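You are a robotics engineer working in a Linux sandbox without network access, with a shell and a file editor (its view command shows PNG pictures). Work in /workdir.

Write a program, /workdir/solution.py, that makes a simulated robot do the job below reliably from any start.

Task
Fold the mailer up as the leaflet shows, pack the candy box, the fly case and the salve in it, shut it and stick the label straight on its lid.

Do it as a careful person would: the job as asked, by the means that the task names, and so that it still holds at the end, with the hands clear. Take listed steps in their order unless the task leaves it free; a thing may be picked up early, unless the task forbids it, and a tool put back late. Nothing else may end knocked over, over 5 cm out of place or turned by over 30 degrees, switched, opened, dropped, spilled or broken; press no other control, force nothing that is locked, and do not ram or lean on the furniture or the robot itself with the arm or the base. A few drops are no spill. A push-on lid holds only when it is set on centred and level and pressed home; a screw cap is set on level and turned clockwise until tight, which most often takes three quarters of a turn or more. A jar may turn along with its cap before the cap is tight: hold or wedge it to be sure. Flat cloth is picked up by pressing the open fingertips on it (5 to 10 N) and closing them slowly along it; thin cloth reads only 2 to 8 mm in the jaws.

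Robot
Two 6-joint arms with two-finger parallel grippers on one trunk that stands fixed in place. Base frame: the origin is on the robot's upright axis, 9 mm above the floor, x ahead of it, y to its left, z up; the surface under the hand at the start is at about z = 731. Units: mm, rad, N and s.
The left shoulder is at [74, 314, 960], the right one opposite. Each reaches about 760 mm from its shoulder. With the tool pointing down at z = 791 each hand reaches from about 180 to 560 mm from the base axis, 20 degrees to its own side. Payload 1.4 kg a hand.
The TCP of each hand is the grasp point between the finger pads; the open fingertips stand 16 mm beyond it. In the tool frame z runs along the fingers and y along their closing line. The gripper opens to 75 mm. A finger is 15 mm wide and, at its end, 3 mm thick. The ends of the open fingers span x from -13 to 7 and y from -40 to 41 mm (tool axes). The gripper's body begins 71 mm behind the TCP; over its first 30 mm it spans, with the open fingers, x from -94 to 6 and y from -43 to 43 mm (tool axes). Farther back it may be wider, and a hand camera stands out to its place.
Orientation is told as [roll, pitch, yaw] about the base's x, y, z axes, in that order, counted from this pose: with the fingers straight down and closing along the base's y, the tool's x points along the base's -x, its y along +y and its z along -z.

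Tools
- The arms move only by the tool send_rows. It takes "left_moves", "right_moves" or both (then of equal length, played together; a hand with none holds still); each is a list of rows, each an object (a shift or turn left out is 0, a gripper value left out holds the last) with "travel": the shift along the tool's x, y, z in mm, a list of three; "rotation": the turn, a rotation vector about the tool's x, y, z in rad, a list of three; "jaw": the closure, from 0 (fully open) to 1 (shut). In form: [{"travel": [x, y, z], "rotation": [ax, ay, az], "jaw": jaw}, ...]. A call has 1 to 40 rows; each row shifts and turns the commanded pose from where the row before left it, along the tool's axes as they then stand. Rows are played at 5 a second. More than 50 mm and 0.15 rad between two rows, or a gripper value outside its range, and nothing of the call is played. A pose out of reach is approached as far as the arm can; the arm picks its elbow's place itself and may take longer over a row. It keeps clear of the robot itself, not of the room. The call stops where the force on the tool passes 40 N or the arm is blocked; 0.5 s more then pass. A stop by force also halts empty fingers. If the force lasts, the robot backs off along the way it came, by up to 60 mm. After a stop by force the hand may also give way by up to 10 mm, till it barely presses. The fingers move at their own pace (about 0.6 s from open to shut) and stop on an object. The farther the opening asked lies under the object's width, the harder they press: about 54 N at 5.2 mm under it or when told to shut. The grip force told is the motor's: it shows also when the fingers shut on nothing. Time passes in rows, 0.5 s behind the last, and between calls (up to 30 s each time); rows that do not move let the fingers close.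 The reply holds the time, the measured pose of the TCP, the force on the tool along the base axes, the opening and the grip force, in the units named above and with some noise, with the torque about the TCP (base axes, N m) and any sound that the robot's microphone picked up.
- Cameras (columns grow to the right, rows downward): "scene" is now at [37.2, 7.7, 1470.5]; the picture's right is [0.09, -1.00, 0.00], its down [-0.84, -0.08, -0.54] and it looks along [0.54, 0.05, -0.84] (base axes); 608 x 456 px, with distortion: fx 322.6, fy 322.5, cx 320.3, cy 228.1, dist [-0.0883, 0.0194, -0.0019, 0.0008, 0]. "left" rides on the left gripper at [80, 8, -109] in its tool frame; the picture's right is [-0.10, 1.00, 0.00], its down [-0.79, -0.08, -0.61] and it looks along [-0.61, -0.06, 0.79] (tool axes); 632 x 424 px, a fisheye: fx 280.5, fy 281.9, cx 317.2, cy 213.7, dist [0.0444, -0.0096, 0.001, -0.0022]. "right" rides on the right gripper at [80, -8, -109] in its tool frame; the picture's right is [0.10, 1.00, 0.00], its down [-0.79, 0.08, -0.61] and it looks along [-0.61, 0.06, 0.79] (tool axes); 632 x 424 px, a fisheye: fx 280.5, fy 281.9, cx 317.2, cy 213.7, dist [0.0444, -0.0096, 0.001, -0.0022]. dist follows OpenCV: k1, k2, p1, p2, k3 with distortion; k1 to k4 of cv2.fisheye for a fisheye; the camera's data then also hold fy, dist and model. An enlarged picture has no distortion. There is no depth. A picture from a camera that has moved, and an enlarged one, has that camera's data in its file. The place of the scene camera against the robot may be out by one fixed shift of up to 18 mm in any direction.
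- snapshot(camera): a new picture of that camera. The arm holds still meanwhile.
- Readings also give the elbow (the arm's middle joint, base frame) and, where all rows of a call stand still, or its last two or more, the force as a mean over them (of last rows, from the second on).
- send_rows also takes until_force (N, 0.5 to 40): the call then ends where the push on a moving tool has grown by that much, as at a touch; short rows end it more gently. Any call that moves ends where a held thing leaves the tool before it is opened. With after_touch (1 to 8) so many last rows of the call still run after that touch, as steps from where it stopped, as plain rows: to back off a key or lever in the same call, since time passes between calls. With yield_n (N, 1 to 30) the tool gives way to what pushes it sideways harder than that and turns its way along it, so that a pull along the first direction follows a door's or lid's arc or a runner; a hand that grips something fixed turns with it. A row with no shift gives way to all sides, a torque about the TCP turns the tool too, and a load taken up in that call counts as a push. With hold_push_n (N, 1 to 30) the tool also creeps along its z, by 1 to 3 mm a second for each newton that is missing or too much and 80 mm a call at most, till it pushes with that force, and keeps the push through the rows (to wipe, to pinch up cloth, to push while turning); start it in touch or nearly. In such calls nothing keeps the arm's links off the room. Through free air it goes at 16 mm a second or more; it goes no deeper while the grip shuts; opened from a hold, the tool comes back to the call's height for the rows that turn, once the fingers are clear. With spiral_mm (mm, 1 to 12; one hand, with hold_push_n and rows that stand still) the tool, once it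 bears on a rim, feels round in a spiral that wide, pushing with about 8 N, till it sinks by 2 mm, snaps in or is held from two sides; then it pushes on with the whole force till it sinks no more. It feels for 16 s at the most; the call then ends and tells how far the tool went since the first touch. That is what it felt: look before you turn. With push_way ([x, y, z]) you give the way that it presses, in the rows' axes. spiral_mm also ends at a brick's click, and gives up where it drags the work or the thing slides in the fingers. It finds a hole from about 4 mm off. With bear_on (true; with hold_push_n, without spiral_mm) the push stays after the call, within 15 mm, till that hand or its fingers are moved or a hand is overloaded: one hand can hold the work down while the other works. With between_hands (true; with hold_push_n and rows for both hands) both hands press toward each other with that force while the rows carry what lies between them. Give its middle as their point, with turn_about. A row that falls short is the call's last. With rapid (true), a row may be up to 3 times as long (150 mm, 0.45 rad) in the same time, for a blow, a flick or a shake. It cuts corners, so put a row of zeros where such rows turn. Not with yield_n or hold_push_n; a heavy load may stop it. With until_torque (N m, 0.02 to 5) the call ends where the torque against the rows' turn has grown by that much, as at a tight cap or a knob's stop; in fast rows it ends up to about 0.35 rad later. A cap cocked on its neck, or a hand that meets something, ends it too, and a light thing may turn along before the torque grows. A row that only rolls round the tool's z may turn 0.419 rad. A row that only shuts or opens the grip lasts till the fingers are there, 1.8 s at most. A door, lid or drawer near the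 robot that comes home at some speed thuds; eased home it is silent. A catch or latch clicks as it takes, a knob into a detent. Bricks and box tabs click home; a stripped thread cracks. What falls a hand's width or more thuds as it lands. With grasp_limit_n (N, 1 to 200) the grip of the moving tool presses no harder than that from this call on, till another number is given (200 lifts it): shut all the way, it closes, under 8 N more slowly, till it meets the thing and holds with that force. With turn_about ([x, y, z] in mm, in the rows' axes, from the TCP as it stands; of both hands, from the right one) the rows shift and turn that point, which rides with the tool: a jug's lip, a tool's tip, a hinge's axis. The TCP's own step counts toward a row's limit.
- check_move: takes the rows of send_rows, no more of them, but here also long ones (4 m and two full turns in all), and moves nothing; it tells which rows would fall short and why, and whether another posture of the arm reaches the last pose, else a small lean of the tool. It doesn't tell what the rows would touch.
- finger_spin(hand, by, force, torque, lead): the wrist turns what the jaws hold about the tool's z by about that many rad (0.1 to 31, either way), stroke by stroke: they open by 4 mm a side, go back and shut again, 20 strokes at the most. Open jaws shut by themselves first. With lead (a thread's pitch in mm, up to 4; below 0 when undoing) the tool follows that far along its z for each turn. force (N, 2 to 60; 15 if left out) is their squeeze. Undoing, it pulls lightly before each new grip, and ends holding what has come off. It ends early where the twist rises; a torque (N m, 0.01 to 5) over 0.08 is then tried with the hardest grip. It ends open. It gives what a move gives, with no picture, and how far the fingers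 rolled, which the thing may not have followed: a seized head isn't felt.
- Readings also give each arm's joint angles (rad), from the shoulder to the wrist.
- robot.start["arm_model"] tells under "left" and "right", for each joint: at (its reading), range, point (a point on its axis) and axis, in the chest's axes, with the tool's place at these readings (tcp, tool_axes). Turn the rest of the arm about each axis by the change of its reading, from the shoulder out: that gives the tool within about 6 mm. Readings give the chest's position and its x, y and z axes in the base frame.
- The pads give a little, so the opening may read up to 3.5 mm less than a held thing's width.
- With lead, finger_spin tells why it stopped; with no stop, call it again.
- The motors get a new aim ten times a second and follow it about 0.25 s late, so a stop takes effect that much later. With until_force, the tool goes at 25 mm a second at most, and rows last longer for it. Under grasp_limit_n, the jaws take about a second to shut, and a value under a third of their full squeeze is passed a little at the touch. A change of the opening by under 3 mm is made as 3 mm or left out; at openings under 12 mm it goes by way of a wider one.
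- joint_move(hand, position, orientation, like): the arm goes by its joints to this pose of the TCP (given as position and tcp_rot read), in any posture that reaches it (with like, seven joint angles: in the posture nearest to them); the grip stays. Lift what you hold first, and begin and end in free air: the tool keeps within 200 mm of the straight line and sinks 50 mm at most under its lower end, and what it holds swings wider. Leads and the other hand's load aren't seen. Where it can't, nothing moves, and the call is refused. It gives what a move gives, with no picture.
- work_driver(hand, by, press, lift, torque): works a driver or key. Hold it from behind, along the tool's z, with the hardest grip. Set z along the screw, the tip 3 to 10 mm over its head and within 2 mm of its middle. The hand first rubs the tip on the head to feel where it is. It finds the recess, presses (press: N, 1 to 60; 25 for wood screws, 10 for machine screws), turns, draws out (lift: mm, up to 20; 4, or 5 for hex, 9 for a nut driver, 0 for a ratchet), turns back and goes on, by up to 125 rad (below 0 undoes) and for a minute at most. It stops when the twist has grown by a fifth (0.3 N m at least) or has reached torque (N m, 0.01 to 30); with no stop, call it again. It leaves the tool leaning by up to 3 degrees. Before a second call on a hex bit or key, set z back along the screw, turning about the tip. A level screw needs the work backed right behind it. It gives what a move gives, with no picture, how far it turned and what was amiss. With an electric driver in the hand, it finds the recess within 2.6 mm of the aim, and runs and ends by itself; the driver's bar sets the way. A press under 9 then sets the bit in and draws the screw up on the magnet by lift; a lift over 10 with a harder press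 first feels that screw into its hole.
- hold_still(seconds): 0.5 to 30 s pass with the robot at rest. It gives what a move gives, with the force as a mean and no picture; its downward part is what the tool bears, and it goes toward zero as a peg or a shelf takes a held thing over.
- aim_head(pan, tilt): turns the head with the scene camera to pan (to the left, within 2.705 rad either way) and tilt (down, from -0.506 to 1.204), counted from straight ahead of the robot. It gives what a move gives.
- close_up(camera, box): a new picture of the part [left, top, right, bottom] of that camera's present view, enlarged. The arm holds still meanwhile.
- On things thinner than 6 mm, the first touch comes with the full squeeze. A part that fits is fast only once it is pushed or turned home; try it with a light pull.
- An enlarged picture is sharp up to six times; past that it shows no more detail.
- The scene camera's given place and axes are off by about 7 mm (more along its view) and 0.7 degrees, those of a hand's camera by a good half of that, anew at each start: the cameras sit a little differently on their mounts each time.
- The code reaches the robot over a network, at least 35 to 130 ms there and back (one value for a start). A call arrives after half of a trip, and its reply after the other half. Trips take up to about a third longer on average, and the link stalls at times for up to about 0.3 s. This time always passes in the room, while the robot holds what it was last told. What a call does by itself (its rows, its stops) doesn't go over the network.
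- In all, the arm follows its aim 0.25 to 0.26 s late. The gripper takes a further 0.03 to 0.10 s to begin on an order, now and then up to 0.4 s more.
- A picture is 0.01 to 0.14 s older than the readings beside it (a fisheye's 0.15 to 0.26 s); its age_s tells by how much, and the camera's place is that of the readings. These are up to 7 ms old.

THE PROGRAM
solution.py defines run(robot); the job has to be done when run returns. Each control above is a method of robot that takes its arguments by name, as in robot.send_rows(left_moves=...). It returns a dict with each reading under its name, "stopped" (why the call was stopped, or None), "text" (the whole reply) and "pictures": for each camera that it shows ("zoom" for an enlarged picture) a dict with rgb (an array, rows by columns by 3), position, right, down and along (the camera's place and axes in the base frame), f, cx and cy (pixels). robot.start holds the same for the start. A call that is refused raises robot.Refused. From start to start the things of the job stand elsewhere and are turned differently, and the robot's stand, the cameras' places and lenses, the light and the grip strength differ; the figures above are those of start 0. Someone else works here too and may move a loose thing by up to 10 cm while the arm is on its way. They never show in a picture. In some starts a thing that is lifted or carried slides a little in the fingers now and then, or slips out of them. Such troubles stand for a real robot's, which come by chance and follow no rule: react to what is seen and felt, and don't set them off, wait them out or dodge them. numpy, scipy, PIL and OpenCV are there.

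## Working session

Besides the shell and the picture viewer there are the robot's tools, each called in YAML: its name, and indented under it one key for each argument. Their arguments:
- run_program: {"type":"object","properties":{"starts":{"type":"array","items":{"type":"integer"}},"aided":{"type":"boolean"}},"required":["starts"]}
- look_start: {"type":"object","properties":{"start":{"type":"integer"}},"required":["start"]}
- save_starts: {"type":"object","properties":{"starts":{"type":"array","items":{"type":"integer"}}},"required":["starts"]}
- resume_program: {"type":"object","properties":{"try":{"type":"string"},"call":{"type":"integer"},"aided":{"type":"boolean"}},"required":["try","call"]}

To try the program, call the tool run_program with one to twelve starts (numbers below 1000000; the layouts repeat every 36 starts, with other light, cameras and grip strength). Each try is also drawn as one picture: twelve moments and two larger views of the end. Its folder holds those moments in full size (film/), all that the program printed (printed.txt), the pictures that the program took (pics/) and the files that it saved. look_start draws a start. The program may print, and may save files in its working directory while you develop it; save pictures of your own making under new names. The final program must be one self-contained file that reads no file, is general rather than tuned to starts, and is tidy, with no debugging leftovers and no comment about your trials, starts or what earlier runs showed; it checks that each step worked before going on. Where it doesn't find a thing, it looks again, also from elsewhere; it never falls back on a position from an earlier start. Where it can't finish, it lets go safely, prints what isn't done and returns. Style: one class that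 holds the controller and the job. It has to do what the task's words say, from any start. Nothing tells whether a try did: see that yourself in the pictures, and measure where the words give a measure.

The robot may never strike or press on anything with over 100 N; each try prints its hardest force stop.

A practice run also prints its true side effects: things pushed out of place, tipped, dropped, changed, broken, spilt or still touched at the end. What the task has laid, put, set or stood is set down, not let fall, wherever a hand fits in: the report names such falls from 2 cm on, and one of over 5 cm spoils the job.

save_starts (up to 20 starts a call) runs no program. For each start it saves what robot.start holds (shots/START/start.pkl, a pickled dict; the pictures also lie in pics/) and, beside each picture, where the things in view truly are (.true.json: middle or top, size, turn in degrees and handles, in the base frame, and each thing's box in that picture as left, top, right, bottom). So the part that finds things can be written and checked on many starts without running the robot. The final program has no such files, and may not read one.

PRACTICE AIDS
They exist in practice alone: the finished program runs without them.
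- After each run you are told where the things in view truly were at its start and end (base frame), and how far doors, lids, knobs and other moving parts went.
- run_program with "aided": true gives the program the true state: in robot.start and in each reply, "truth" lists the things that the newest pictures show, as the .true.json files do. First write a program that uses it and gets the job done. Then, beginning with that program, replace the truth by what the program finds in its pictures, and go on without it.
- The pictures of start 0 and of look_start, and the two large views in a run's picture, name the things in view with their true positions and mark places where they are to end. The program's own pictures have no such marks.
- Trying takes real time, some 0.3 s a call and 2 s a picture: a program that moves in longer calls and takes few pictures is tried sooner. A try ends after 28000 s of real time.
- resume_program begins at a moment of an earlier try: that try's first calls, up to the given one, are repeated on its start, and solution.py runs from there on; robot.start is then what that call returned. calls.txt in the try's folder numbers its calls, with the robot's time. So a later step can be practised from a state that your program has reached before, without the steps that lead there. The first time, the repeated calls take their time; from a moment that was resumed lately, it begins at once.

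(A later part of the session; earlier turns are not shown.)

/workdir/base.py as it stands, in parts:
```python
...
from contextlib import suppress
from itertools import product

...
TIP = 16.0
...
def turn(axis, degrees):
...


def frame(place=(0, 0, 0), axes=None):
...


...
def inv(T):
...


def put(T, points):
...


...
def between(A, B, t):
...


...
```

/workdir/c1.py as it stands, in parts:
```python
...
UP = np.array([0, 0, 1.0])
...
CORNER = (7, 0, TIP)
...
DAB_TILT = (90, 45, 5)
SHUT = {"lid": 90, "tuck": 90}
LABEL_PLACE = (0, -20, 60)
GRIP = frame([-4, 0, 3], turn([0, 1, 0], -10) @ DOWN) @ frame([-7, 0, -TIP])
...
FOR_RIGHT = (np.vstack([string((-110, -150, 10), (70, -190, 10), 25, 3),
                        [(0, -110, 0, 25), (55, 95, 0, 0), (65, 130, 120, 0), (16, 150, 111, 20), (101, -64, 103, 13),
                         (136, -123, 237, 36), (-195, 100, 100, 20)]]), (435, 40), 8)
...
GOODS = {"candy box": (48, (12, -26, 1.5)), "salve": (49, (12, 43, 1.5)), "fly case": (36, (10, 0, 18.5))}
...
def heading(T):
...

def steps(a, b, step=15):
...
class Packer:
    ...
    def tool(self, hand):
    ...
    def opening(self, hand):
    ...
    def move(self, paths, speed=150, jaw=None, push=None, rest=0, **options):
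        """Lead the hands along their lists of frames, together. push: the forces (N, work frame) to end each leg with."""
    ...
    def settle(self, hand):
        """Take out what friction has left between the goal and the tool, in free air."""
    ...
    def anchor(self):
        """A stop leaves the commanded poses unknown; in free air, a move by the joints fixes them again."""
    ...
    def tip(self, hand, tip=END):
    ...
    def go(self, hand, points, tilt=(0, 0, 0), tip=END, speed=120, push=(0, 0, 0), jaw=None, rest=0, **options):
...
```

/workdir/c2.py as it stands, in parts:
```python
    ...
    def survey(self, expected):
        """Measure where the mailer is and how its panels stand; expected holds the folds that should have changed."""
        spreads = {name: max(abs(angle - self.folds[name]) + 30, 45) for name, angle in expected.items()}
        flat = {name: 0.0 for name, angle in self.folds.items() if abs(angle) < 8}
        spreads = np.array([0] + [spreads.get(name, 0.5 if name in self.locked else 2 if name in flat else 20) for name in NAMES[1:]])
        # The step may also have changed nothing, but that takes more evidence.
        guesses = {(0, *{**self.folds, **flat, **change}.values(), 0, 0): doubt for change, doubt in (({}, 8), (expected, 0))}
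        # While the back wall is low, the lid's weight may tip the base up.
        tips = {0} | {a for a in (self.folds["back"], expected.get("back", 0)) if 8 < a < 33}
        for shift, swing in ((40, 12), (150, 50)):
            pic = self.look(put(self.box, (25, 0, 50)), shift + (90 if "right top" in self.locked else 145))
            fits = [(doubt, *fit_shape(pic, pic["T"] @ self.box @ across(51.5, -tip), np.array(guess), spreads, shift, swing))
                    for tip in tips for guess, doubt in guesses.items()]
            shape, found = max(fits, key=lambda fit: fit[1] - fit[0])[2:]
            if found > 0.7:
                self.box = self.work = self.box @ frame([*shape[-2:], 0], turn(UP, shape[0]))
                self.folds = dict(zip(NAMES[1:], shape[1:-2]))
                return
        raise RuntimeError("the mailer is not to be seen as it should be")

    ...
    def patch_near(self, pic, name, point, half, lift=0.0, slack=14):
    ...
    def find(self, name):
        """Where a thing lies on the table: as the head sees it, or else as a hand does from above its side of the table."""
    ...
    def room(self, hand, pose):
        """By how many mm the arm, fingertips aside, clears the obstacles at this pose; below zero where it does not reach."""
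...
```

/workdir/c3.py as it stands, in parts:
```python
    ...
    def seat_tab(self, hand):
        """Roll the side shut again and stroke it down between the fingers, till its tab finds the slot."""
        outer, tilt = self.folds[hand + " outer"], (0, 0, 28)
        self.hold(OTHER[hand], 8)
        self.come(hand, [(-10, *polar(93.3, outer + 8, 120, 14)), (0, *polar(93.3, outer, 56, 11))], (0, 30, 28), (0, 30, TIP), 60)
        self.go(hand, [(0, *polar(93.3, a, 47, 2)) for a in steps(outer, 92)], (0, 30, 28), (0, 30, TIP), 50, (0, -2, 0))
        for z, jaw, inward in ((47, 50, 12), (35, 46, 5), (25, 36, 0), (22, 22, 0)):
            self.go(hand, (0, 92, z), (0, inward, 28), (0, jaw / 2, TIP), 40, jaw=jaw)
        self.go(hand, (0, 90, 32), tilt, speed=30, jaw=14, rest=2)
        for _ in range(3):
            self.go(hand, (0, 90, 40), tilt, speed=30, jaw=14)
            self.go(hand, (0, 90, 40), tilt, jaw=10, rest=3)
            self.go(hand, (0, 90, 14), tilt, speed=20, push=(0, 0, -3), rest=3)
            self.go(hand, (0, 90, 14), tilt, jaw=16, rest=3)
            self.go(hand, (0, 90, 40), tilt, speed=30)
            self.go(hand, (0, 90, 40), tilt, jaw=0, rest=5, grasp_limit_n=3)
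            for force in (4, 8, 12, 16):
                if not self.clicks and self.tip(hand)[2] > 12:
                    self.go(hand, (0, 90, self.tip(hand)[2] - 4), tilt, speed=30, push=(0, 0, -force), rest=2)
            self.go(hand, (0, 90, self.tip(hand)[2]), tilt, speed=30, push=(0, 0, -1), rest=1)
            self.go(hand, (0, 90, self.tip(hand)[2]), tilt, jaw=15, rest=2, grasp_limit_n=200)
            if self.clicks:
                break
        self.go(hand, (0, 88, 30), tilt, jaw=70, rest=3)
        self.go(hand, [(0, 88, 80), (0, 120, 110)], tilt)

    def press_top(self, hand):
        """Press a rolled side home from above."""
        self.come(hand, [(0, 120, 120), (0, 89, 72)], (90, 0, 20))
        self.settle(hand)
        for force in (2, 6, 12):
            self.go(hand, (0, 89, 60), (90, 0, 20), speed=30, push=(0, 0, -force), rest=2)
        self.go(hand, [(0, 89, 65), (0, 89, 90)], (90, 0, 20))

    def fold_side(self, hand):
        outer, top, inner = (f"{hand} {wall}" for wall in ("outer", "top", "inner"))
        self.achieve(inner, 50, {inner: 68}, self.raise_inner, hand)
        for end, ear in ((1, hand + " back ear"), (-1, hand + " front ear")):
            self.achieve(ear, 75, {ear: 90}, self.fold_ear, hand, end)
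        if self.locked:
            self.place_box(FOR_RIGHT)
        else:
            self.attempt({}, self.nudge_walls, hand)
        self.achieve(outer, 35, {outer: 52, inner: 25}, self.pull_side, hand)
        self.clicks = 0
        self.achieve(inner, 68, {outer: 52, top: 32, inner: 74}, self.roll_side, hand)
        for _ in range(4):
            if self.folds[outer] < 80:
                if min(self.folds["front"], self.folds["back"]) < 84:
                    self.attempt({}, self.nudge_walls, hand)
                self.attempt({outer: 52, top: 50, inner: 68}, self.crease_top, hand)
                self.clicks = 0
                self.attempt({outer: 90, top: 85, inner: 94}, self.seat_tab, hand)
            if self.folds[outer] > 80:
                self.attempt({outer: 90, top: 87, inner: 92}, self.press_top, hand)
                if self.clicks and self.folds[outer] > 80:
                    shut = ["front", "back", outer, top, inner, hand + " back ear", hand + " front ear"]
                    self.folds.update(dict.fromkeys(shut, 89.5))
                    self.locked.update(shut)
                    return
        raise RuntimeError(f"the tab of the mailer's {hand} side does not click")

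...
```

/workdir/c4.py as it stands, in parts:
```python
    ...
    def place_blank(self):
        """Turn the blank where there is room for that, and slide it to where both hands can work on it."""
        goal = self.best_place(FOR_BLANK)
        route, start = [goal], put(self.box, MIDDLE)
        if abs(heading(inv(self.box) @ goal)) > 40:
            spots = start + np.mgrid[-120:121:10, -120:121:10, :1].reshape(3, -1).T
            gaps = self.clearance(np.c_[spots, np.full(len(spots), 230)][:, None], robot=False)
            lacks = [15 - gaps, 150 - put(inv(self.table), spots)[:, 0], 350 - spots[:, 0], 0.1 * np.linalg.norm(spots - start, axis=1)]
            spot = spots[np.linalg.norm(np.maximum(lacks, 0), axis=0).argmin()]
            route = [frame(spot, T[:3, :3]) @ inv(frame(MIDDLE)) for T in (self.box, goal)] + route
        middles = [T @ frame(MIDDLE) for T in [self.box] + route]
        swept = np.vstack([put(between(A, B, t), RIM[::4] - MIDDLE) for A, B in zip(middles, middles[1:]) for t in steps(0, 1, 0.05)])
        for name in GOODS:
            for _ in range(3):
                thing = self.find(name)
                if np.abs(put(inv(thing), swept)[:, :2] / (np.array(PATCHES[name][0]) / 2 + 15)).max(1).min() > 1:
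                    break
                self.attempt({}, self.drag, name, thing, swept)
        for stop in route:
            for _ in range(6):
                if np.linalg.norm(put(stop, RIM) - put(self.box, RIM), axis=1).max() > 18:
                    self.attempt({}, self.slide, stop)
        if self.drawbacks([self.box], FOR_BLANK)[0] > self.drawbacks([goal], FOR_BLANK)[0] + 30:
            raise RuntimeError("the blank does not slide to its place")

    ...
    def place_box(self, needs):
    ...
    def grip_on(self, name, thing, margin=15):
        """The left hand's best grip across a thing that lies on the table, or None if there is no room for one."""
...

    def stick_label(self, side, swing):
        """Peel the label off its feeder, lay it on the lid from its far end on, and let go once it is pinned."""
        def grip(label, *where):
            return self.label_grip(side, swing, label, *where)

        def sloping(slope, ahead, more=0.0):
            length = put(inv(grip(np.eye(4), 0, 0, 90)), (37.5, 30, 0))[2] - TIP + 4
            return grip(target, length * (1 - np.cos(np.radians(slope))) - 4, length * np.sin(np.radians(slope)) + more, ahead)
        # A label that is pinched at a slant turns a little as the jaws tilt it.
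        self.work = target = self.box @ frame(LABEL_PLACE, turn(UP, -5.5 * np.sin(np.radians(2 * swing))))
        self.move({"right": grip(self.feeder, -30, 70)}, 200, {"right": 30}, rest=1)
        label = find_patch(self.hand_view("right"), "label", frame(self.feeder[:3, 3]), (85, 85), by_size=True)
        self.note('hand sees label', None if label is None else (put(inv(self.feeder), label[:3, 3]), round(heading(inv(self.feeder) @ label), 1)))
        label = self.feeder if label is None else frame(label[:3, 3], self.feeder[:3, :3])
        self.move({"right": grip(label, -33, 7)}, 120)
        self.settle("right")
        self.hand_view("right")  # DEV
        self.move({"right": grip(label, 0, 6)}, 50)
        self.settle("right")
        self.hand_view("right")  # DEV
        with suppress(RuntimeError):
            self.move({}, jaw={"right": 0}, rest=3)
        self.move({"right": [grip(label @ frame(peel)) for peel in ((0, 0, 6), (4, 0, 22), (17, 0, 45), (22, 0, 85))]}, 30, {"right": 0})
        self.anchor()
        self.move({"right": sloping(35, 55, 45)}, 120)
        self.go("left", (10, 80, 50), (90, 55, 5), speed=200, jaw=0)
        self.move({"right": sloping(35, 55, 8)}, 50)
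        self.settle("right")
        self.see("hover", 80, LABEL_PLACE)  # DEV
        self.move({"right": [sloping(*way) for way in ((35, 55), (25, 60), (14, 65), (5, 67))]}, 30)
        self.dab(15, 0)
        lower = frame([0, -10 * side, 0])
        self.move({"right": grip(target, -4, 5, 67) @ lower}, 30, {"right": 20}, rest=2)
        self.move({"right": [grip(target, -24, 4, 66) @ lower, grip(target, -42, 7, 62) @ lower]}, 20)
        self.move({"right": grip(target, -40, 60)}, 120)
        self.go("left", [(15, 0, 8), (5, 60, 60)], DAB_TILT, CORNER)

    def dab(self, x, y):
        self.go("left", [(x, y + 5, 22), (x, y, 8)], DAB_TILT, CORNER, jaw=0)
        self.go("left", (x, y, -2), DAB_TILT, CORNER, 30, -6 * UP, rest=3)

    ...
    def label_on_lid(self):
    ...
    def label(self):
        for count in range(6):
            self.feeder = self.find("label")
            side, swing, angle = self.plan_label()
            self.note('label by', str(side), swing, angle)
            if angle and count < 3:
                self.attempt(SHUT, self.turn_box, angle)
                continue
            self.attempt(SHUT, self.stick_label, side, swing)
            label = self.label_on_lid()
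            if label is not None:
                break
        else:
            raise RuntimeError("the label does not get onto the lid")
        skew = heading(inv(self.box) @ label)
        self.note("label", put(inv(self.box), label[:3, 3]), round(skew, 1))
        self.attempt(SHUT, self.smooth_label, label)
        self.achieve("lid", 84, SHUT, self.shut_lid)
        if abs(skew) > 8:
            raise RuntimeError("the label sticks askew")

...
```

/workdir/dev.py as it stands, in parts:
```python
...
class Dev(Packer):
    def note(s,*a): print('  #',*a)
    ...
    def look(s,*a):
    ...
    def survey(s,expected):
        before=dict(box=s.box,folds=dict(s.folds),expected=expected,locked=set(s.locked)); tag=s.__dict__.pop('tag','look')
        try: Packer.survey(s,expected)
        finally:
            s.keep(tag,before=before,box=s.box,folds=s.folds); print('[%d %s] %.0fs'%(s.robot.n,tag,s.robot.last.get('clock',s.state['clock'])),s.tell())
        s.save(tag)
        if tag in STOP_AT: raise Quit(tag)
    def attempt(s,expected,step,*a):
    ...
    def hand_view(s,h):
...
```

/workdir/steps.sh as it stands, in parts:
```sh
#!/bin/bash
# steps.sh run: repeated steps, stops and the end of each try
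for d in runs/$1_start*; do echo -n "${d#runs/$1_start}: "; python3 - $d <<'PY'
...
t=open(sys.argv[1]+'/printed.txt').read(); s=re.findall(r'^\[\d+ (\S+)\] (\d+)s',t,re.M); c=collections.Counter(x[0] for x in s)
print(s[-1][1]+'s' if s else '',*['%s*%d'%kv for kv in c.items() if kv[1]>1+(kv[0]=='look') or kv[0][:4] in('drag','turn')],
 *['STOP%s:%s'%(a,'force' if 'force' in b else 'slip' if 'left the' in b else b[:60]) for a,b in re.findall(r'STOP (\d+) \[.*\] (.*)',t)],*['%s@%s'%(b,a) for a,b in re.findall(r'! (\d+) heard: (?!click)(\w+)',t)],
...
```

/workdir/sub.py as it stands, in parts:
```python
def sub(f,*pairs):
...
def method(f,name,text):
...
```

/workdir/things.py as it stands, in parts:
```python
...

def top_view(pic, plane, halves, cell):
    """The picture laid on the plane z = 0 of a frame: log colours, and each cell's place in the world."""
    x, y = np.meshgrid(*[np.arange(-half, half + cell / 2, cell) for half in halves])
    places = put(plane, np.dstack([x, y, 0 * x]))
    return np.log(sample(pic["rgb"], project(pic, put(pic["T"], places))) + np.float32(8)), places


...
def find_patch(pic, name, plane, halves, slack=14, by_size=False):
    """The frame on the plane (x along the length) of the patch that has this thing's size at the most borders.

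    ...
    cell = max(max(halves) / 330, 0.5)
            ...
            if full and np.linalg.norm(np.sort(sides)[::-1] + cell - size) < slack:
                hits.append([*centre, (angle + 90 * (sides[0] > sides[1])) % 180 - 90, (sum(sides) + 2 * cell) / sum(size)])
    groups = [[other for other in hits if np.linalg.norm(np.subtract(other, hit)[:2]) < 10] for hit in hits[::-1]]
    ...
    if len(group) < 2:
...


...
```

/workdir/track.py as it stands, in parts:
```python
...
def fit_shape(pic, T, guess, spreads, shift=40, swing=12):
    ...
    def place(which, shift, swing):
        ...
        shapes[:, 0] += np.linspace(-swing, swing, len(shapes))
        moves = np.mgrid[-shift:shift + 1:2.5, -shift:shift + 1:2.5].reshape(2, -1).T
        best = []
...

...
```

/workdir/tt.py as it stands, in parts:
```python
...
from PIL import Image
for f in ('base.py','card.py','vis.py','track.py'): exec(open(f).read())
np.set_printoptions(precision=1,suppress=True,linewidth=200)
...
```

```bash
cd /workdir && cat > /tmp/p.py <<'EOF'
from sub import *
sub('c2.py','''        tips = {0} | {a for a in (self.folds["back"], expected.get("back", 0)) if 8 < a < 33}
        for shift, swing in ((40, 12), (150, 50)):''','''        backs = self.folds["back"], expected.get("back", 0)
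        tips = range(0, 29, 4) if backs[0] < 33 and max(backs) > 5 else [0]
        for shift, swing, enough in ((40, 12, 0.7), (150, 50, 0.7), (260, 60, 0.55)):''','if found > 0.7:','if found > enough:')
sub('track.py','''        moves = np.mgrid[-shift:shift + 1:2.5, -shift:shift + 1:2.5].reshape(2, -1).T''','''        moves = np.array(list(product(np.arange(-shift, shift + 1, max(shift / 65, 2.5)), repeat=2)))''')
sub('things.py','(sum(sides) + 2 * cell) / sum(size)])','(sum(sides) + 2 * (cell - BLOOM)) / sum(size)])','''}


def top_view''','''}
# By how many mm a bright patch looks larger than it is, from close by.
BLOOM = 1.6


def top_view''')
sub('c3.py','''    def press_top(self, hand):''','''    def press_top(self, hand, most):''','for force in (2, 6, 12):','for force in (2, *steps(2, most, 6)):',
'self.tip(hand)[2] > 12:','self.tip(hand)[2] > 28:',
'''        for _ in range(4):
            if self.folds[outer] < 80:
                if min''','''        for count, force in enumerate((14, 22, 22, 25, 25, 25)):
            if self.folds[outer] < 80:
                if min''','''                self.clicks = 0
                self.attempt({outer: 90, top: 85''','''            if self.folds[outer] < 80 or count > 1:
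                self.clicks = 0
                self.attempt({outer: 90, top: 85''','self.press_top, hand)','self.press_top, hand, force)')
method('c4.py','pack','''
    def take(self, name, thing):
        """Grip a thing on the table, after a last look from close by."""
        for _ in range(3):
            self.move({"left": frame(80 * UP) @ self.grip_on(name, thing)}, 200, {"left": 75}, rest=1)
            seen = self.patch_near(self.hand_view("left"), name, thing[:3, 3], 160)
            before, thing = thing, thing if seen is None else frame(seen[:3, 3], (thing if name == "salve" else seen)[:3, :3])
            self.note('hand sees', name, seen is not None, (thing - before)[:2, 3], round(heading(thing) - heading(before)))
            grip = self.grip_on(name, thing)
            if grip is None:
                raise RuntimeError(f"there is no room to grip the {name}")
            if np.linalg.norm((thing - before)[:3, 3]) < 15:
                break
        self.move({"left": frame(25 * UP) @ grip}, 120, {"left": GOODS[name][0] + 24})
        self.settle("left")
        self.move({"left": grip}, 50)
        self.move({}, jaw={"left": 0}, rest=4, grasp_limit_n=12)
        return grip

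    def pack(self, name, thing):
        """Carry a thing round the lid's wing and set it down in the mailer, or else back where it lay."""
        def over(x, y, z):
            return self.box @ frame((x, y, z + 0.13 * width), turn(UP, -90) @ turn([1, 0, 0], 15)) @ GRIP

        def carry(*path):
            if abs(self.opening("left") - width) > 8:
                raise RuntimeError(f"the {name} is not in the jaws")
            self.move({"left": list(path)}, 150)
            way.extend(path)
        width, (x, y, z) = GOODS[name]
        way = [self.take(name, thing)]
        try:
            carry(frame(45 * UP) @ way[0])
            carry(max((over(-35, out, 45) for out in (230, 270, 310, 350)),
                      key=lambda stop: min(25, *(self.room("left", between(way[1], stop, t)) for t in steps(0, 1, 0.3)))))
            self.survey({})
            carry(over(-25, 165, 85), over(x - 22, y, 80), over(x - 4, y, z + 20))
            self.settle("left")
            self.move({"left": over(x, y, z)}, 40, push={"left": -UP})
            if self.tool("left")[2, 3] > self.goal["left"][2, 3] + 14:
                raise RuntimeError(f"the {name} does not go down into the mailer")
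        except RuntimeError:
            if self.opening("left") > 8:
                self.move({"left": way[::-1]}, 100)
            raise
        self.move({}, jaw={"left": width + 12}, rest=3, grasp_limit_n=200)
        self.move({"left": [over(x - 18, y, z + 70), over(x - 50, y + 60, z + 120)]}, 150)
''')
sub('c4.py','''                thing = self.find(name)
                if count % 3''','''                self.place_box(FOR_RIGHT)
                thing = self.find(name)
                if count % 3''')
method('c4.py','stick_label','''
    def stick_label(self, side, swing):
        """Peel the label off its feeder, after a last look from close by, and lay it on the lid."""
        grip = partial(self.label_grip, side, swing)
        self.move({"right": grip(self.feeder, -30, 70)}, 200, {"right": 30}, rest=1)
        seen = find_patch(self.hand_view("right"), "label", frame(self.feeder[:3, 3]), (160, 160), by_size=True)
        self.note('hand sees label', None if seen is None else (put(inv(self.feeder), seen[:3, 3]), round(heading(inv(self.feeder) @ seen), 1)))
        label = self.feeder if seen is None else seen
        if np.linalg.norm((label - self.feeder)[:3, 3]) > 30:
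            raise RuntimeError("the feeder has been moved")
        self.move({"right": grip(label, -33, 3)}, 120)
        self.settle("right")
        self.move({"right": grip(label, 0, 1.5)}, 50)
        self.settle("right")
        self.move({"right": grip(label, 0, 5)}, 50)
        with suppress(RuntimeError):
            self.move({}, jaw={"right": 0}, rest=3)
        self.move({"right": [grip(label, *peel) for peel in ((0, 6), (4, 20), (17, 43), (22, 85))]}, 30, {"right": 0})
        self.anchor()
        self.lay_label(side, swing)

    def lay_label(self, side, swing):
        """Lay the pinched label on the lid from its far end on, and let go once the other hand has pinned it."""
        def sloping(slope, ahead, more=0.0):
            length = put(inv(grip(np.eye(4), 0, 0, 90)), (37.5, 30, 0))[2] - TIP + 4
            return grip(target, length * (1 - np.cos(np.radians(slope))) - 4, length * np.sin(np.radians(slope)) + more, ahead)
        grip = partial(self.label_grip, side, swing)
        # A label that is pinched at a slant turns a little as the jaws tilt it.
        self.work = target = self.box @ frame(LABEL_PLACE, turn(UP, -5.5 * np.sin(np.radians(2 * swing))))
        self.move({"right": sloping(35, 55, 45)}, 120, {"right": 0})
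        self.go("left", (10, 80, 50), (90, 55, 5), speed=200, jaw=0)
        self.move({"right": sloping(35, 55, 8)}, 50)
        self.settle("right")
        self.move({"right": [sloping(*way) for way in ((35, 55), (25, 60), (14, 65), (5, 67))]}, 30)
        self.dab(15, 0)
        lower = frame([0, -10 * side, 0])
        self.move({"right": grip(target, -4, 5, 67) @ lower}, 30, {"right": 20}, rest=2)
        self.move({"right": [grip(target, -24, 4, 66) @ lower, grip(target, -42, 7, 62) @ lower]}, 20)
        self.move({"right": grip(target, -40, 60)}, 120)
        self.go("left", [(15, 0, 8), (5, 60, 60)], DAB_TILT, CORNER)
''')
sub('c4.py','''            label = self.label_on_lid()
            if label is not None:''','''            label, spot = self.label_on_lid(), self.feeder[:3, 3]
            # A label that is neither on the lid nor on the feeder still clings to a finger.
            if label is None and self.patch_near(self.look(spot, 160), "label", spot, 160) is None:
                self.attempt(SHUT, self.lay_label, side, swing)
                label = self.label_on_lid()
            if label is not None:''')
sub('base.py','from itertools','from functools import partial\nfrom itertools')
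sub('dev.py',"tag=s.__dict__.pop('tag','look')","tag=s.__dict__.pop('tag','look') if sys._getframe(1).f_code.co_name!='pack' else 'mid'")
sub('steps.sh',"(kv[0]=='look')","(kv[0]=='look')+2*(kv[0]=='mid')")
EOF
PYTHONPATH=. python3 /tmp/p.py && python3 mk.py && time python3 tr.py runs/091_start23/v_150*.png runs/091_start27/v_{220,243,264,286,307}*.png runs/091_start9/v_585*.png runs/091_start19/v_573*.png runs/091_start21/v_188*.png; python3 all.py 9 19 27 3
```

```text
091_start23/v_150_crease_wall_1 F=27 B=7 Li=66(53)
091_start27/v_220_crease_wall_1 F=26 B=17 Li=79(72)
091_start27/v_243_bend_front F=89 B=15 Lfe=-13(-13) Li=78(72) Rfe=-12(-13)
091_start27/v_264_bend_front F=85(88) B=18 Lfe=-16(-14) Li=79(72) Rfe=-15(-14)
091_start27/v_286_bend_front F=86(89) B=19 Lfe=-20(-18) Li=79(72) Rfe=-21(-18)
FAIL 091_start27/v_307_bend_front F=11(89) B=34 Lfe=-7(-19) Li=83(72) Rfe=-7(-19)
091_start9/v_585_pack_f
FAIL 091_start19/v_573_pack_c
091_start21/v_188_bend_front F=85 B=20 Lfe=-17(-15) Li=77(61) Rfe=-15(-15)
9 (444,-16,0|0)(420,48,8|0)(420,48,8|5)(476,0,-4|39)(484,-16,-4|41)(396,0,-4|41)(428,-16,4|0)(436,40,8|1)(436,40,8|1) None shift:o-19 packc:o-50 packs:o-49 packf:o-34 fold_tuck:o-3 1011s
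19 s [482. 156.] [ 40 180](436,-24,-0|2)(420,0,8|0)(436,40,8|1)(484,0,-4|39)(396,16,-4|40)(468,32,14|36)(428,-16,4|0)(436,40,8|1)(436,40,8|1) drags None shift:o-19 packc:o-50 packs:o-49 packf:o-34 fold_tuck:o-3 1030s
27 c [559. 110.] [-60 120]s [420. 158.] [-20 100]f [350.  54.] [180 100]f [530. 154.] [  0 140](396,-48,-6|23)(420,0,8|0)(436,40,8|1)(484,0,-4|39)(388,16,-4|40)(476,32,8|36)(428,-16,4|0)(436,40,8|1)(436,40,8|1) dragc drags dragf None shift:o-19 packc:o-50 packs:o-49 packf:o-34 fold_tuck:o-2 1073s
3 (420,24,6|22)(404,112,8|10)(428,48,8|2)(436,32,8|35)(452,24,8|35)(380,40,-4|41)(428,-16,4|0)(428,48,8|2)(428,48,8|2) None crease_wall-:o-2 nudge_wallsl:o-6 shift:o-19 packc:o-49 packs:o-49 packf:o-34 fold_tuck:o-10 1016s
real	2m28.354s
user	3m12.227s
sys	0m15.916s
```

```bash
cd /workdir && ls && wc -l base.py card.py vis.py track.py things.py c1.py c2.py c3.py c4.py dev.py && cat c4.py
```

```text
a.png
all.py
an1.py
an2.py
an3.py
an4.py
an5.py
b.png
base.py
c1.py
c2.py
c3.py
c4.py
cal_all.pkl
card.py
ctl.py
data29.pkl
dev.py
dry.py
e.py
e1.py
ev.py
geo.py
hc.py
job.py
last.sh
lay.pkl
lg.sh
m0.png
m1.png
m2.png
mk.py
mkdata.py
mont.py
o1.txt
o2.txt
off.py
old
pics
rect.py
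runs
sh.py
shots
solution.py
start0
steps.sh
sub.py
summ.py
t.py
t2.py
things.py
top.py
tr.py
track.py
tt.py
vis.py
  192 base.py
   39 card.py
   97 vis.py
  157 track.py
   81 things.py
  313 c1.py
  171 c2.py
  285 c3.py
  414 c4.py
   82 dev.py
 1831 total

    # Making room

    def drawbacks(self, places, needs):
        """How badly each of these frames of the mailer suits work with these needs."""
        room, least, angle = needs
        balls = np.array([np.c_[put(T, room[:, :3]), room[:, 3]] for T in places])
        centres = np.array([T[:3, 3] for T in places])
        stretch = np.max([np.linalg.norm((centres - self.arm[h]["point"][0])[:, :2], axis=1) for h in HANDS], 0)
        lacks = [25 - self.clearance(balls), 105 - put(inv(self.table), centres)[:, 0], *0.3 * (least - centres[:, :2]).T,
                 0.2 * (stretch - 500), [abs(heading(T) - angle) for T in places]]
        return np.linalg.norm(np.maximum(lacks, 0), axis=0)

    def best_place(self, needs):
        places = [frame([x, y, self.box[2, 3]], turn(UP, needs[2] + a))
                  for x in range(380, 485, 8) for y in range(-200, 241, 8) for a in (-12, -6, 0, 6)]
        return places[np.argmin(self.drawbacks(places, needs))]

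    def slide(self, goal):
        """One stroke of two fingertips that takes the flat blank toward a frame."""
        start = put(self.box, MIDDLE)
        shift, angle = put(goal, MIDDLE) - start, np.clip(heading(inv(self.box) @ goal), -45, 45)
        places = [frame(t * shift) @ about(start, UP, t * angle) @ self.box for t in (0, 0.1, 0.4, 0.7, 1)]
        self.work = frame(start + shift / 2 + 1.5 * UP)
        tracks, tilts = {}, {}

        def merit(hand, track, tilt):
            room = min(15, *(self.room(hand, self.pose(hand, p, tilt)) for p in track[::2]))
            return track[:, 1].min() + 5 * room - 10 * SLIDE_TILTS.index(tilt)
        for h in HANDS:
            ways = np.stack([put(inv(self.work) @ T, SPOTS) for T in places], 1) * [1, SIDE[h], 1]
            choices = [(track, tilt) for track in ways if track[:, 1].mean() > 60 for tilt in SLIDE_TILTS]
            tracks[h], tilts[h] = max(choices, key=lambda choice: merit(h, *choice))
        self.rub(tracks, tilts)
        self.box = places[-1]

    def place_blank(self):
        """Turn the blank where there is room for that, and slide it to where both hands can work on it."""
        goal = self.best_place(FOR_BLANK)
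        route, start = [goal], put(self.box, MIDDLE)
        if abs(heading(inv(self.box) @ goal)) > 40:
            spots = start + np.mgrid[-120:121:10, -120:121:10, :1].reshape(3, -1).T
            gaps = self.clearance(np.c_[spots, np.full(len(spots), 230)][:, None], robot=False)
            lacks = [15 - gaps, 150 - put(inv(self.table), spots)[:, 0], 350 - spots[:, 0], 0.1 * np.linalg.norm(spots - start, axis=1)]
            spot = spots[np.linalg.norm(np.maximum(lacks, 0), axis=0).argmin()]
            route = [frame(spot, T[:3, :3]) @ inv(frame(MIDDLE)) for T in (self.box, goal)] + route
        middles = [T @ frame(MIDDLE) for T in [self.box] + route]
        swept = np.vstack([put(between(A, B, t), RIM[::4] - MIDDLE) for A, B in zip(middles, middles[1:]) for t in steps(0, 1, 0.05)])
        for name in GOODS:
            for _ in range(3):
                thing = self.find(name)
                if np.abs(put(inv(thing), swept)[:, :2] / (np.array(PATCHES[name][0]) / 2 + 15)).max(1).min() > 1:
                    break
                self.attempt({}, self.drag, name, thing, swept)
        for stop in route:
            for _ in range(6):
                if np.linalg.norm(put(stop, RIM) - put(self.box, RIM), axis=1).max() > 18:
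                    self.attempt({}, self.slide, stop)
        if self.drawbacks([self.box], FOR_BLANK)[0] > self.drawbacks([goal], FOR_BLANK)[0] + 30:
            raise RuntimeError("the blank does not slide to its place")

    def shift(self, goal):
        """Take the mailer by its finished left side and slide it to a frame."""
        grip, tilt = (-22, 90, 42), (0, 0, 38)
        self.come("left", [(-45, 120, 130), (-30, 90, 75), grip], tilt, jaw=36)
        self.go("left", grip, tilt, jaw=0, rest=4, grasp_limit_n=18)
        self.box = self.work = goal
        self.go("left", grip, tilt, speed=60)
        self.go("left", grip, tilt, jaw=30, rest=2, grasp_limit_n=200)

    def place_box(self, needs):
        goal = self.best_place(needs)
        for _ in range(2):
            if np.subtract(*self.drawbacks([self.box, goal], needs)) > 7:
                self.attempt({}, self.shift, goal)

    def drag(self, name, thing, taken):
        """Drag a thing with a fingertip to the nearest handy spot that is clear of the other things and of these points."""
        start, others = thing[:3, 3], [self.find(other)[:3, 3] for other in GOODS if other != name and other not in self.packed]
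        shifts = np.mgrid[-240:241:20, -240:241:20, :1].reshape(3, -1).T
        shifts = shifts[np.linalg.norm(shifts, axis=1) > 25]
        spots, way = start + shifts, start + np.array([0.35, 0.7, 1])[:, None] * shifts[:, None]
        on_table, from_leaflet = put(inv(self.table), spots), put(inv(self.leaflet), spots)
        lacks = [70 - on_table[:, 0], from_leaflet[:, 1] - 340, 0.3 * (np.abs(spots[:, 0] - 400) - 90), 80 - cKDTree(taken).query(spots)[0],
                 55 - self.clearance(np.dstack([way, 0 * way[..., 0]]), robot=False), 0.1 * np.linalg.norm(shifts, axis=1)]
        lacks += [0.5 * ((70, 70, 105) - np.linalg.norm(way - other, axis=2)).max(1) for other in others]
        shifts = shifts[np.linalg.norm(np.maximum(lacks, 0), axis=0).argsort()[:200]]
        shift = next((s for s in shifts if self.grip_on(name, frame(s) @ thing, 28) is not None), shifts[0])
        self.work = frame([*start[:2], self.box[2, 3] + 15.5])
        tilts = [(yaw, inward, ahead) for yaw in (0, 50, 100, 140) for inward in (0, -20, 20) for ahead in (0, -20, 20, 35)]
        paths = {tilt: [self.pose("left", p, tilt) for p in (110 * UP, -10 * UP, shift)] for tilt in tilts}
        tilts.sort(key=lambda tilt: np.abs(tilt).sum() / 50 - min(30, *(self.room("left", pose) for pose in paths[tilt][1:])))
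        tilt = next((tilt for tilt in tilts if self.reaches("left", paths[tilt])), tilts[0])
        self.note('drag', name, start[:2], shift[:2], tilt)
        self.rub({"left": np.outer([0, 0.1, 0.6, 1], shift)}, {"left": tilt})

    # Packing

    def grip_on(self, name, thing, margin=15):
        """The left hand's best grip across a thing that lies on the table, or None if there is no room for one."""
        foot = frame([*thing[:2, 3], self.box[2, 3] - 1.5], thing[:3, :3])
        grips = [foot @ frame(axes=turn(UP, a)) @ GRIP for a in range(0, 360, 30 if name == "salve" else 180)]
        grips.sort(key=lambda G: abs(heading(G @ frame(axes=DOWN)) + 40))
        for grip in grips:
            path = [frame(z * UP) @ grip for z in (80, 40, 0)]
            if all(self.room("left", pose) > margin for pose in path) and self.reaches("left", path):
                return grip
        return None

    def take(self, name, thing):
        """Grip a thing on the table, after a last look from close by."""
        for _ in range(3):
            self.move({"left": frame(80 * UP) @ self.grip_on(name, thing)}, 200, {"left": 75}, rest=1)
            seen = self.patch_near(self.hand_view("left"), name, thing[:3, 3], 160)
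            before, thing = thing, thing if seen is None else frame(seen[:3, 3], (thing if name == "salve" else seen)[:3, :3])
            self.note('hand sees', name, seen is not None, (thing - before)[:2, 3], round(heading(thing) - heading(before)))
            grip = self.grip_on(name, thing)
            if grip is None:
                raise RuntimeError(f"there is no room to grip the {name}")
            if np.linalg.norm((thing - before)[:3, 3]) < 15:
                break
        self.move({"left": frame(25 * UP) @ grip}, 120, {"left": GOODS[name][0] + 24})
        self.settle("left")
        self.move({"left": grip}, 50)
        self.move({}, jaw={"left": 0}, rest=4, grasp_limit_n=12)
        return grip

    def pack(self, name, thing):
        """Carry a thing round the lid's wing and set it down in the mailer, or else back where it lay."""
        def over(x, y, z):
            return self.box @ frame((x, y, z + 0.13 * width), turn(UP, -90) @ turn([1, 0, 0], 15)) @ GRIP

        def carry(*path):
            if abs(self.opening("left") - width) > 8:
                raise RuntimeError(f"the {name} is not in the jaws")
            self.move({"left": list(path)}, 150)
            way.extend(path)
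        width, (x, y, z) = GOODS[name]
        way = [self.take(name, thing)]
        try:
            carry(frame(45 * UP) @ way[0])
            carry(max((over(-35, out, 45) for out in (230, 270, 310, 350)),
                      key=lambda stop: min(25, *(self.room("left", between(way[1], stop, t)) for t in steps(0, 1, 0.3)))))
            self.survey({})
            carry(over(-25, 165, 85), over(x - 22, y, 80), over(x - 4, y, z + 20))
            self.settle("left")
            self.move({"left": over(x, y, z)}, 40, push={"left": -UP})
            if self.tool("left")[2, 3] > self.goal["left"][2, 3] + 14:
                raise RuntimeError(f"the {name} does not go down into the mailer")
        except RuntimeError:
            if self.opening("left") > 8:
                self.move({"left": way[::-1]}, 100)
            raise
        self.move({}, jaw={"left": width + 12}, rest=3, grasp_limit_n=200)
        self.move({"left": [over(x - 18, y, z + 70), over(x - 50, y + 60, z + 120)]}, 150)

    def pack_all(self):
        self.packing = True
        for name, (_, place) in GOODS.items():
            for count in range(1, 9):
                self.place_box(FOR_RIGHT)
                thing = self.find(name)
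                if count % 3 == 0 or self.grip_on(name, thing) is None:
                    self.attempt({}, self.drag, name, thing, put(self.box, RIM[RIM_PANEL == 0]))
                    continue
                self.attempt({}, self.pack, name, thing)
                seen = self.patch_near(self.look(self.box[:3, 3], 90), name, self.box[:3, 3], 100, place[2] + 1.5, 20)
                if seen is not None and np.all(np.abs(put(inv(self.box), seen[:3, 3])[:2]) < (30, 60)):
                    self.packed.append(name)
                    break
            else:
                raise RuntimeError(f"the {name} does not get into the mailer")
        self.packing = False

    # Shutting

    def clamp(self, hand):
        """Hold the mailer down by a side."""
        self.come(hand, [(-40, 150, 120), (-30, 92, 75), (-18, 90, 43)], CLAMP_TILT, jaw=40)
        self.go(hand, (-18, 90, 43), CLAMP_TILT, jaw=0, rest=4, grasp_limit_n=18)
        self.go(hand, (-18, 90, 43), CLAMP_TILT, push=-14 * UP)

    def unclamp(self, hand):
        self.go(hand, (-18, 90, 43), CLAMP_TILT)
        self.go(hand, (-18, 90, 43), CLAMP_TILT, jaw=30, rest=2, grasp_limit_n=200)
        self.go(hand, [(-30, 92, 75), (-45, 170, 130)], [CLAMP_TILT, (0, 0, 30)])

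    def fold_wing(self, hand):
        def arc(e):
            c, s = np.cos(np.radians(e)), np.sin(np.radians(e))
            return np.array([55 - 35 * s + 5 * c, 82.2 + 35 * c + 8 * s, 108])

        def tilt(e):
            return 90, 50, np.interp(e, [0, 60], [5, 20])
        self.clamp(OTHER[hand])
        self.come(hand, [(20, 180, 150), (78, 160, 140), (75, 117, 108)], tilt(0))
        self.bend(hand, arc, [0, 20, 40, 60], tilt, 1, 6)
        self.bend(hand, arc, [75, 90, 105, 125, 145, 160], tilt, 3, 8)
        self.wait(6)
        self.go(hand, [(15, 55, 110), (-6, 80, 112), (-10, 150, 150)], tilt(150))
        self.unclamp(OTHER[hand])

    def fold_tuck(self):
        """Pinch the tuck flap's right end; bearing down on the mailer, fold first the flap and then the lid with it."""
        def grip(lid, tuck, out=0.0):
            folded = about([53, 0, 58], [0, -1, 0], lid) @ about([53, 0, 158], [0, -1, 0], tuck)
            return self.box @ folded @ inv(self.box) @ self.pose("right", (53, 54 + out, 202), (90, 87 - 0.2 * out, 0), CORNER)
        lid, tuck = self.folds["lid"] + self.folds["back"] - 90, self.folds["tuck"]
        self.move({"right": grip(lid, tuck, 70)}, 220, {"right": 44})
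        self.move({"right": grip(lid, tuck)}, 80)
        self.settle("right")
        self.move({}, jaw={"right": 0}, rest=3)
        self.move({"right": [grip(lid, tuck)] + [grip(0, t) for t in steps(tuck, 114)]}, 80, push={"right": -6 * UP}, rest=12)
        self.move({"right": [grip(a, 102 - a) for a in (10, 22, 34)]}, 80, push={"right": np.outer([-4.5, -3.5, -2.8], UP)})
        self.move({"right": grip(18, 62)}, 80)
        self.move({}, jaw={"right": 30}, rest=2)
        self.move({"right": grip(18, 60, 70)}, 100)

    def steer_tuck(self):
        """One fingertip on the lid and one on the tuck flap steer the flap in; the right hand backs the mailer."""
        back = (90, 52, 0)

        def fork(a, t, push, backing=0.0, up=0.0, speed=70):
            lid = about([52, 0, 58], [0, -1, 0], a)
            near = put(lid @ about([52, 0, 157.5], [0, -1, 0], t), (54, 12, 197.5))
            ahead, _, rise = (put(lid, (54, 12, 138)) - near) * (1, 1, 2**0.5)
            jaw = np.hypot(ahead, rise)
            pose = self.pose("left", near + up * UP, (90 + np.degrees(np.arctan2(rise, ahead)), 45, 0), (7, -jaw / 2, TIP))
            self.move({"left": pose}, speed, {"left": jaw}, {"left": push, "right": (-backing, 0, 0)})
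            return near[0] - self.tip("left", (7, -jaw / 2, TIP))[0]
        lid, tuck = self.folds["lid"] + self.folds["back"] - 90, self.folds["tuck"]
        self.come("right", [(20, 170, 150), (70, 130, 130), (72, 108, 92)], back)
        self.go("left", (-40, 110, 220), (60, 35, 10), speed=220)
        fork(lid, tuck, 0 * UP, up=25, speed=120)
        self.settle("left")
        for a, t, push in ((lid + 3, tuck, (0, 0, -0.5)), (36, 68, (0, 0, -1.5)), (47, 75, (1, 0, -2))):
            fork(max(a, lid), max(t, tuck), push)
        if self.tool("left")[2, 3] > self.goal["left"][2, 3] + 30:
            raise RuntimeError("the lid does not come down")
        self.go("right", [(70, 40, 84), (68, -8, 42)], back)
        self.go("right", (60, -8, 42), back, speed=30)
        force = 1.8
        for a, t in ((50, 87), (50, 98), (51, 108), (54, 112), (66, 110)):
            lag = fork(a, t, (force, 0, -2), max(0, force - 1.2)) + max(self.tip("right")[0] - 62, 0)
            force = np.clip(force + 0.8 * lag / sum(self.give(h, (1, 0, 0)) for h in HANDS), 0, 5)
        self.move({"left": self.pose("left", (-20, -10, 78), (105, 45, 0), FAR_TIP), "right": self.pose("right", (75, 30, 60), back)},
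                  60, {"left": 44}, {"left": -4 * UP})
        self.go("right", [(65, 50, 110), (30, 190, 140)], back)

    def shut_lid(self):
        tilt = (85, 35, 0)
        if self.folds["lid"] < 64:
            self.steer_tuck()
        else:
            self.come("left", [(-30, 60, 170), (-25, 0, 115)], tilt, FAR_TIP, 44)
        self.go("left", (-28, 0, 60), tilt, FAR_TIP, 40, -8 * UP)
        self.wait(10 if self.tip("left", FAR_TIP)[2] < 68 else 0.5)
        self.go("left", [(-28, 0, 68), (-70, 20, 110), (-70, 200, 140)], tilt, FAR_TIP)

    def shut(self):
        for _ in range(4):
            if self.folds["lid"] < 25:
                for hand, needs in zip(HANDS, (FOR_LEFT, FOR_RIGHT)):
                    if self.folds[hand + " wing"] < 82:
                        self.place_box(needs)
                        self.achieve(hand + " wing", 82, {hand + " wing": 95}, self.fold_wing, hand)
                self.place_box(FOR_RIGHT)
                self.achieve("tuck", 50, {"tuck": 60, "lid": 14}, self.fold_tuck)
            self.attempt(SHUT, self.shut_lid)
            if self.folds["lid"] > 84:
                return
        raise RuntimeError("the lid does not shut")

    # The label

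    @staticmethod
    def label_grip(side, swing, label, forth=0.0, up=0.0, ahead=55):
        """The right hand's pinch on the near end of a label: its camera to one side, its fingers swung to the left."""
        spot = frame((-22 - swing / 18, -swing / 6, 0), turn(UP, swing))
        return label @ spot @ frame([forth, 0, up], lean(90 * side, 0, ahead)) @ frame([2, 0, -TIP])

    def plan_label(self):
        """The side and swing of a pinch that the wrist can make at both ends, and by how much the mailer has to be turned for it."""
        def ease(side, swing, angle):
            lid = self.box @ frame(axes=turn(UP, angle - 3)) @ frame(LABEL_PLACE)
            places = (self.feeder, -33, 7), (self.feeder, 0, 6), (self.feeder, 20, 85), (lid, 6, 35)
            room = min(12, *(self.room("right", self.label_grip(side, swing, *place)) for place in places))
            return room + side / 2 - swing / 8 - angle / 3
        return max(product((1, -1), range(0, 76, 15), (0, 10, 20, 30)), key=lambda choice: ease(*choice))

    def turn_box(self, angle):
        """Turn the shut mailer with a fingertip on each side."""
        self.work = self.box @ frame(60 * UP)
        tracks = {h: np.array([turn(UP, t * angle * SIDE[h]) @ (0, 80, 0) for t in (0, 0.1, 0.5, 1)]) for h in HANDS}
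        self.rub(tracks, dict.fromkeys(HANDS, SLIDE_TILTS[0]))
        self.box = self.box @ frame(axes=turn(UP, angle))

    def stick_label(self, side, swing):
        """Peel the label off its feeder, after a last look from close by, and lay it on the lid."""
        grip = partial(self.label_grip, side, swing)
        self.move({"right": grip(self.feeder, -30, 70)}, 200, {"right": 30}, rest=1)
        seen = find_patch(self.hand_view("right"), "label", frame(self.feeder[:3, 3]), (160, 160), by_size=True)
        self.note('hand sees label', None if seen is None else (put(inv(self.feeder), seen[:3, 3]), round(heading(inv(self.feeder) @ seen), 1)))
        label = self.feeder if seen is None else seen
        if np.linalg.norm((label - self.feeder)[:3, 3]) > 30:
            raise RuntimeError("the feeder has been moved")
        self.move({"right": grip(label, -33, 3)}, 120)
        self.settle("right")
        self.move({"right": grip(label, 0, 1.5)}, 50)
        self.settle("right")
        self.move({"right": grip(label, 0, 5)}, 50)
        with suppress(RuntimeError):
            self.move({}, jaw={"right": 0}, rest=3)
        self.move({"right": [grip(label, *peel) for peel in ((0, 6), (4, 20), (17, 43), (22, 85))]}, 30, {"right": 0})
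        self.anchor()
        self.lay_label(side, swing)

    def lay_label(self, side, swing):
        """Lay the pinched label on the lid from its far end on, and let go once the other hand has pinned it."""
        def sloping(slope, ahead, more=0.0):
            length = put(inv(grip(np.eye(4), 0, 0, 90)), (37.5, 30, 0))[2] - TIP + 4
            return grip(target, length * (1 - np.cos(np.radians(slope))) - 4, length * np.sin(np.radians(slope)) + more, ahead)
        grip = partial(self.label_grip, side, swing)
        # A label that is pinched at a slant turns a little as the jaws tilt it.
        self.work = target = self.box @ frame(LABEL_PLACE, turn(UP, -5.5 * np.sin(np.radians(2 * swing))))
        self.move({"right": sloping(35, 55, 45)}, 120, {"right": 0})
        self.go("left", (10, 80, 50), (90, 55, 5), speed=200, jaw=0)
        self.move({"right": sloping(35, 55, 8)}, 50)
        self.settle("right")
        self.move({"right": [sloping(*way) for way in ((35, 55), (25, 60), (14, 65), (5, 67))]}, 30)
        self.dab(15, 0)
        lower = frame([0, -10 * side, 0])
        self.move({"right": grip(target, -4, 5, 67) @ lower}, 30, {"right": 20}, rest=2)
        self.move({"right": [grip(target, -24, 4, 66) @ lower, grip(target, -42, 7, 62) @ lower]}, 20)
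        self.move({"right": grip(target, -40, 60)}, 120)
        self.go("left", [(15, 0, 8), (5, 60, 60)], DAB_TILT, CORNER)

    def dab(self, x, y):
        self.go("left", [(x, y + 5, 22), (x, y, 8)], DAB_TILT, CORNER, jaw=0)
        self.go("left", (x, y, -2), DAB_TILT, CORNER, 30, -6 * UP, rest=3)

    def smooth_label(self, label):
        self.work = frame(label[:3, 3], self.box[:3, :3])
        self.go("left", (0, 60, 70), DAB_TILT, CORNER, 220)
        for x, y in ((0, 0), (-27, 0), (-28, 20), (0, 21), (28, 20), (28, -20), (0, -21), (-28, -20)):
            self.dab(x, y)
            self.go("left", (x, y, 12), DAB_TILT, CORNER, 60)

    def label_on_lid(self):
        top = put(self.box, 60 * UP)
        return self.patch_near(self.look(top, 90), "label", top, 130, -13.5)

    def label(self):
        for count in range(6):
            self.feeder = self.find("label")
            side, swing, angle = self.plan_label()
            self.note('label by', str(side), swing, angle)
            if angle and count < 3:
                self.attempt(SHUT, self.turn_box, angle)
                continue
            self.attempt(SHUT, self.stick_label, side, swing)
            label, spot = self.label_on_lid(), self.feeder[:3, 3]
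            # A label that is neither on the lid nor on the feeder still clings to a finger.
            if label is None and self.patch_near(self.look(spot, 160), "label", spot, 160) is None:
                self.attempt(SHUT, self.lay_label, side, swing)
                label = self.label_on_lid()
            if label is not None:
                break
        else:
            raise RuntimeError("the label does not get onto the lid")
        skew = heading(inv(self.box) @ label)
        self.note("label", put(inv(self.box), label[:3, 3]), round(skew, 1))
        self.attempt(SHUT, self.smooth_label, label)
        self.achieve("lid", 84, SHUT, self.shut_lid)
        if abs(skew) > 8:
            raise RuntimeError("the label sticks askew")

    # The whole job

    def prepare(self):
        self.find_blank()
        self.find_room()
        for hand in HANDS:
            if not any(self.calibrate(hand) for _ in range(3)):
                raise RuntimeError(f"the {hand} hand's camera does not make out the blank")
        self.recentre()
        self.find_room()
        self.feeder = self.find("label")
        self.place_blank()

    def fold_up(self):
        self.fold_walls()
        self.fold_side("left")
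        self.place_box(FOR_EARS)
        self.fold_side("right")

    def do_job(self):
        stages = {"laying the blank ready": self.prepare, "folding it up": self.fold_up, "packing": self.pack_all,
                  "shutting the lid": self.shut, "sticking the label on": self.label}
        try:
            for name in list(stages):
                stages[name]()
                del stages[name]
        except (RuntimeError, self.robot.Refused) as trouble:
            print(f"Stopped, as {trouble}. Not done: {', '.join(stages)}.")
            with suppress(RuntimeError, self.robot.Refused):
                self.let_go()
                self.withdraw()
        else:
            print("The mailer is folded, packed, shut and labelled.")


def run(robot):
    Packer(robot).do_job()
```

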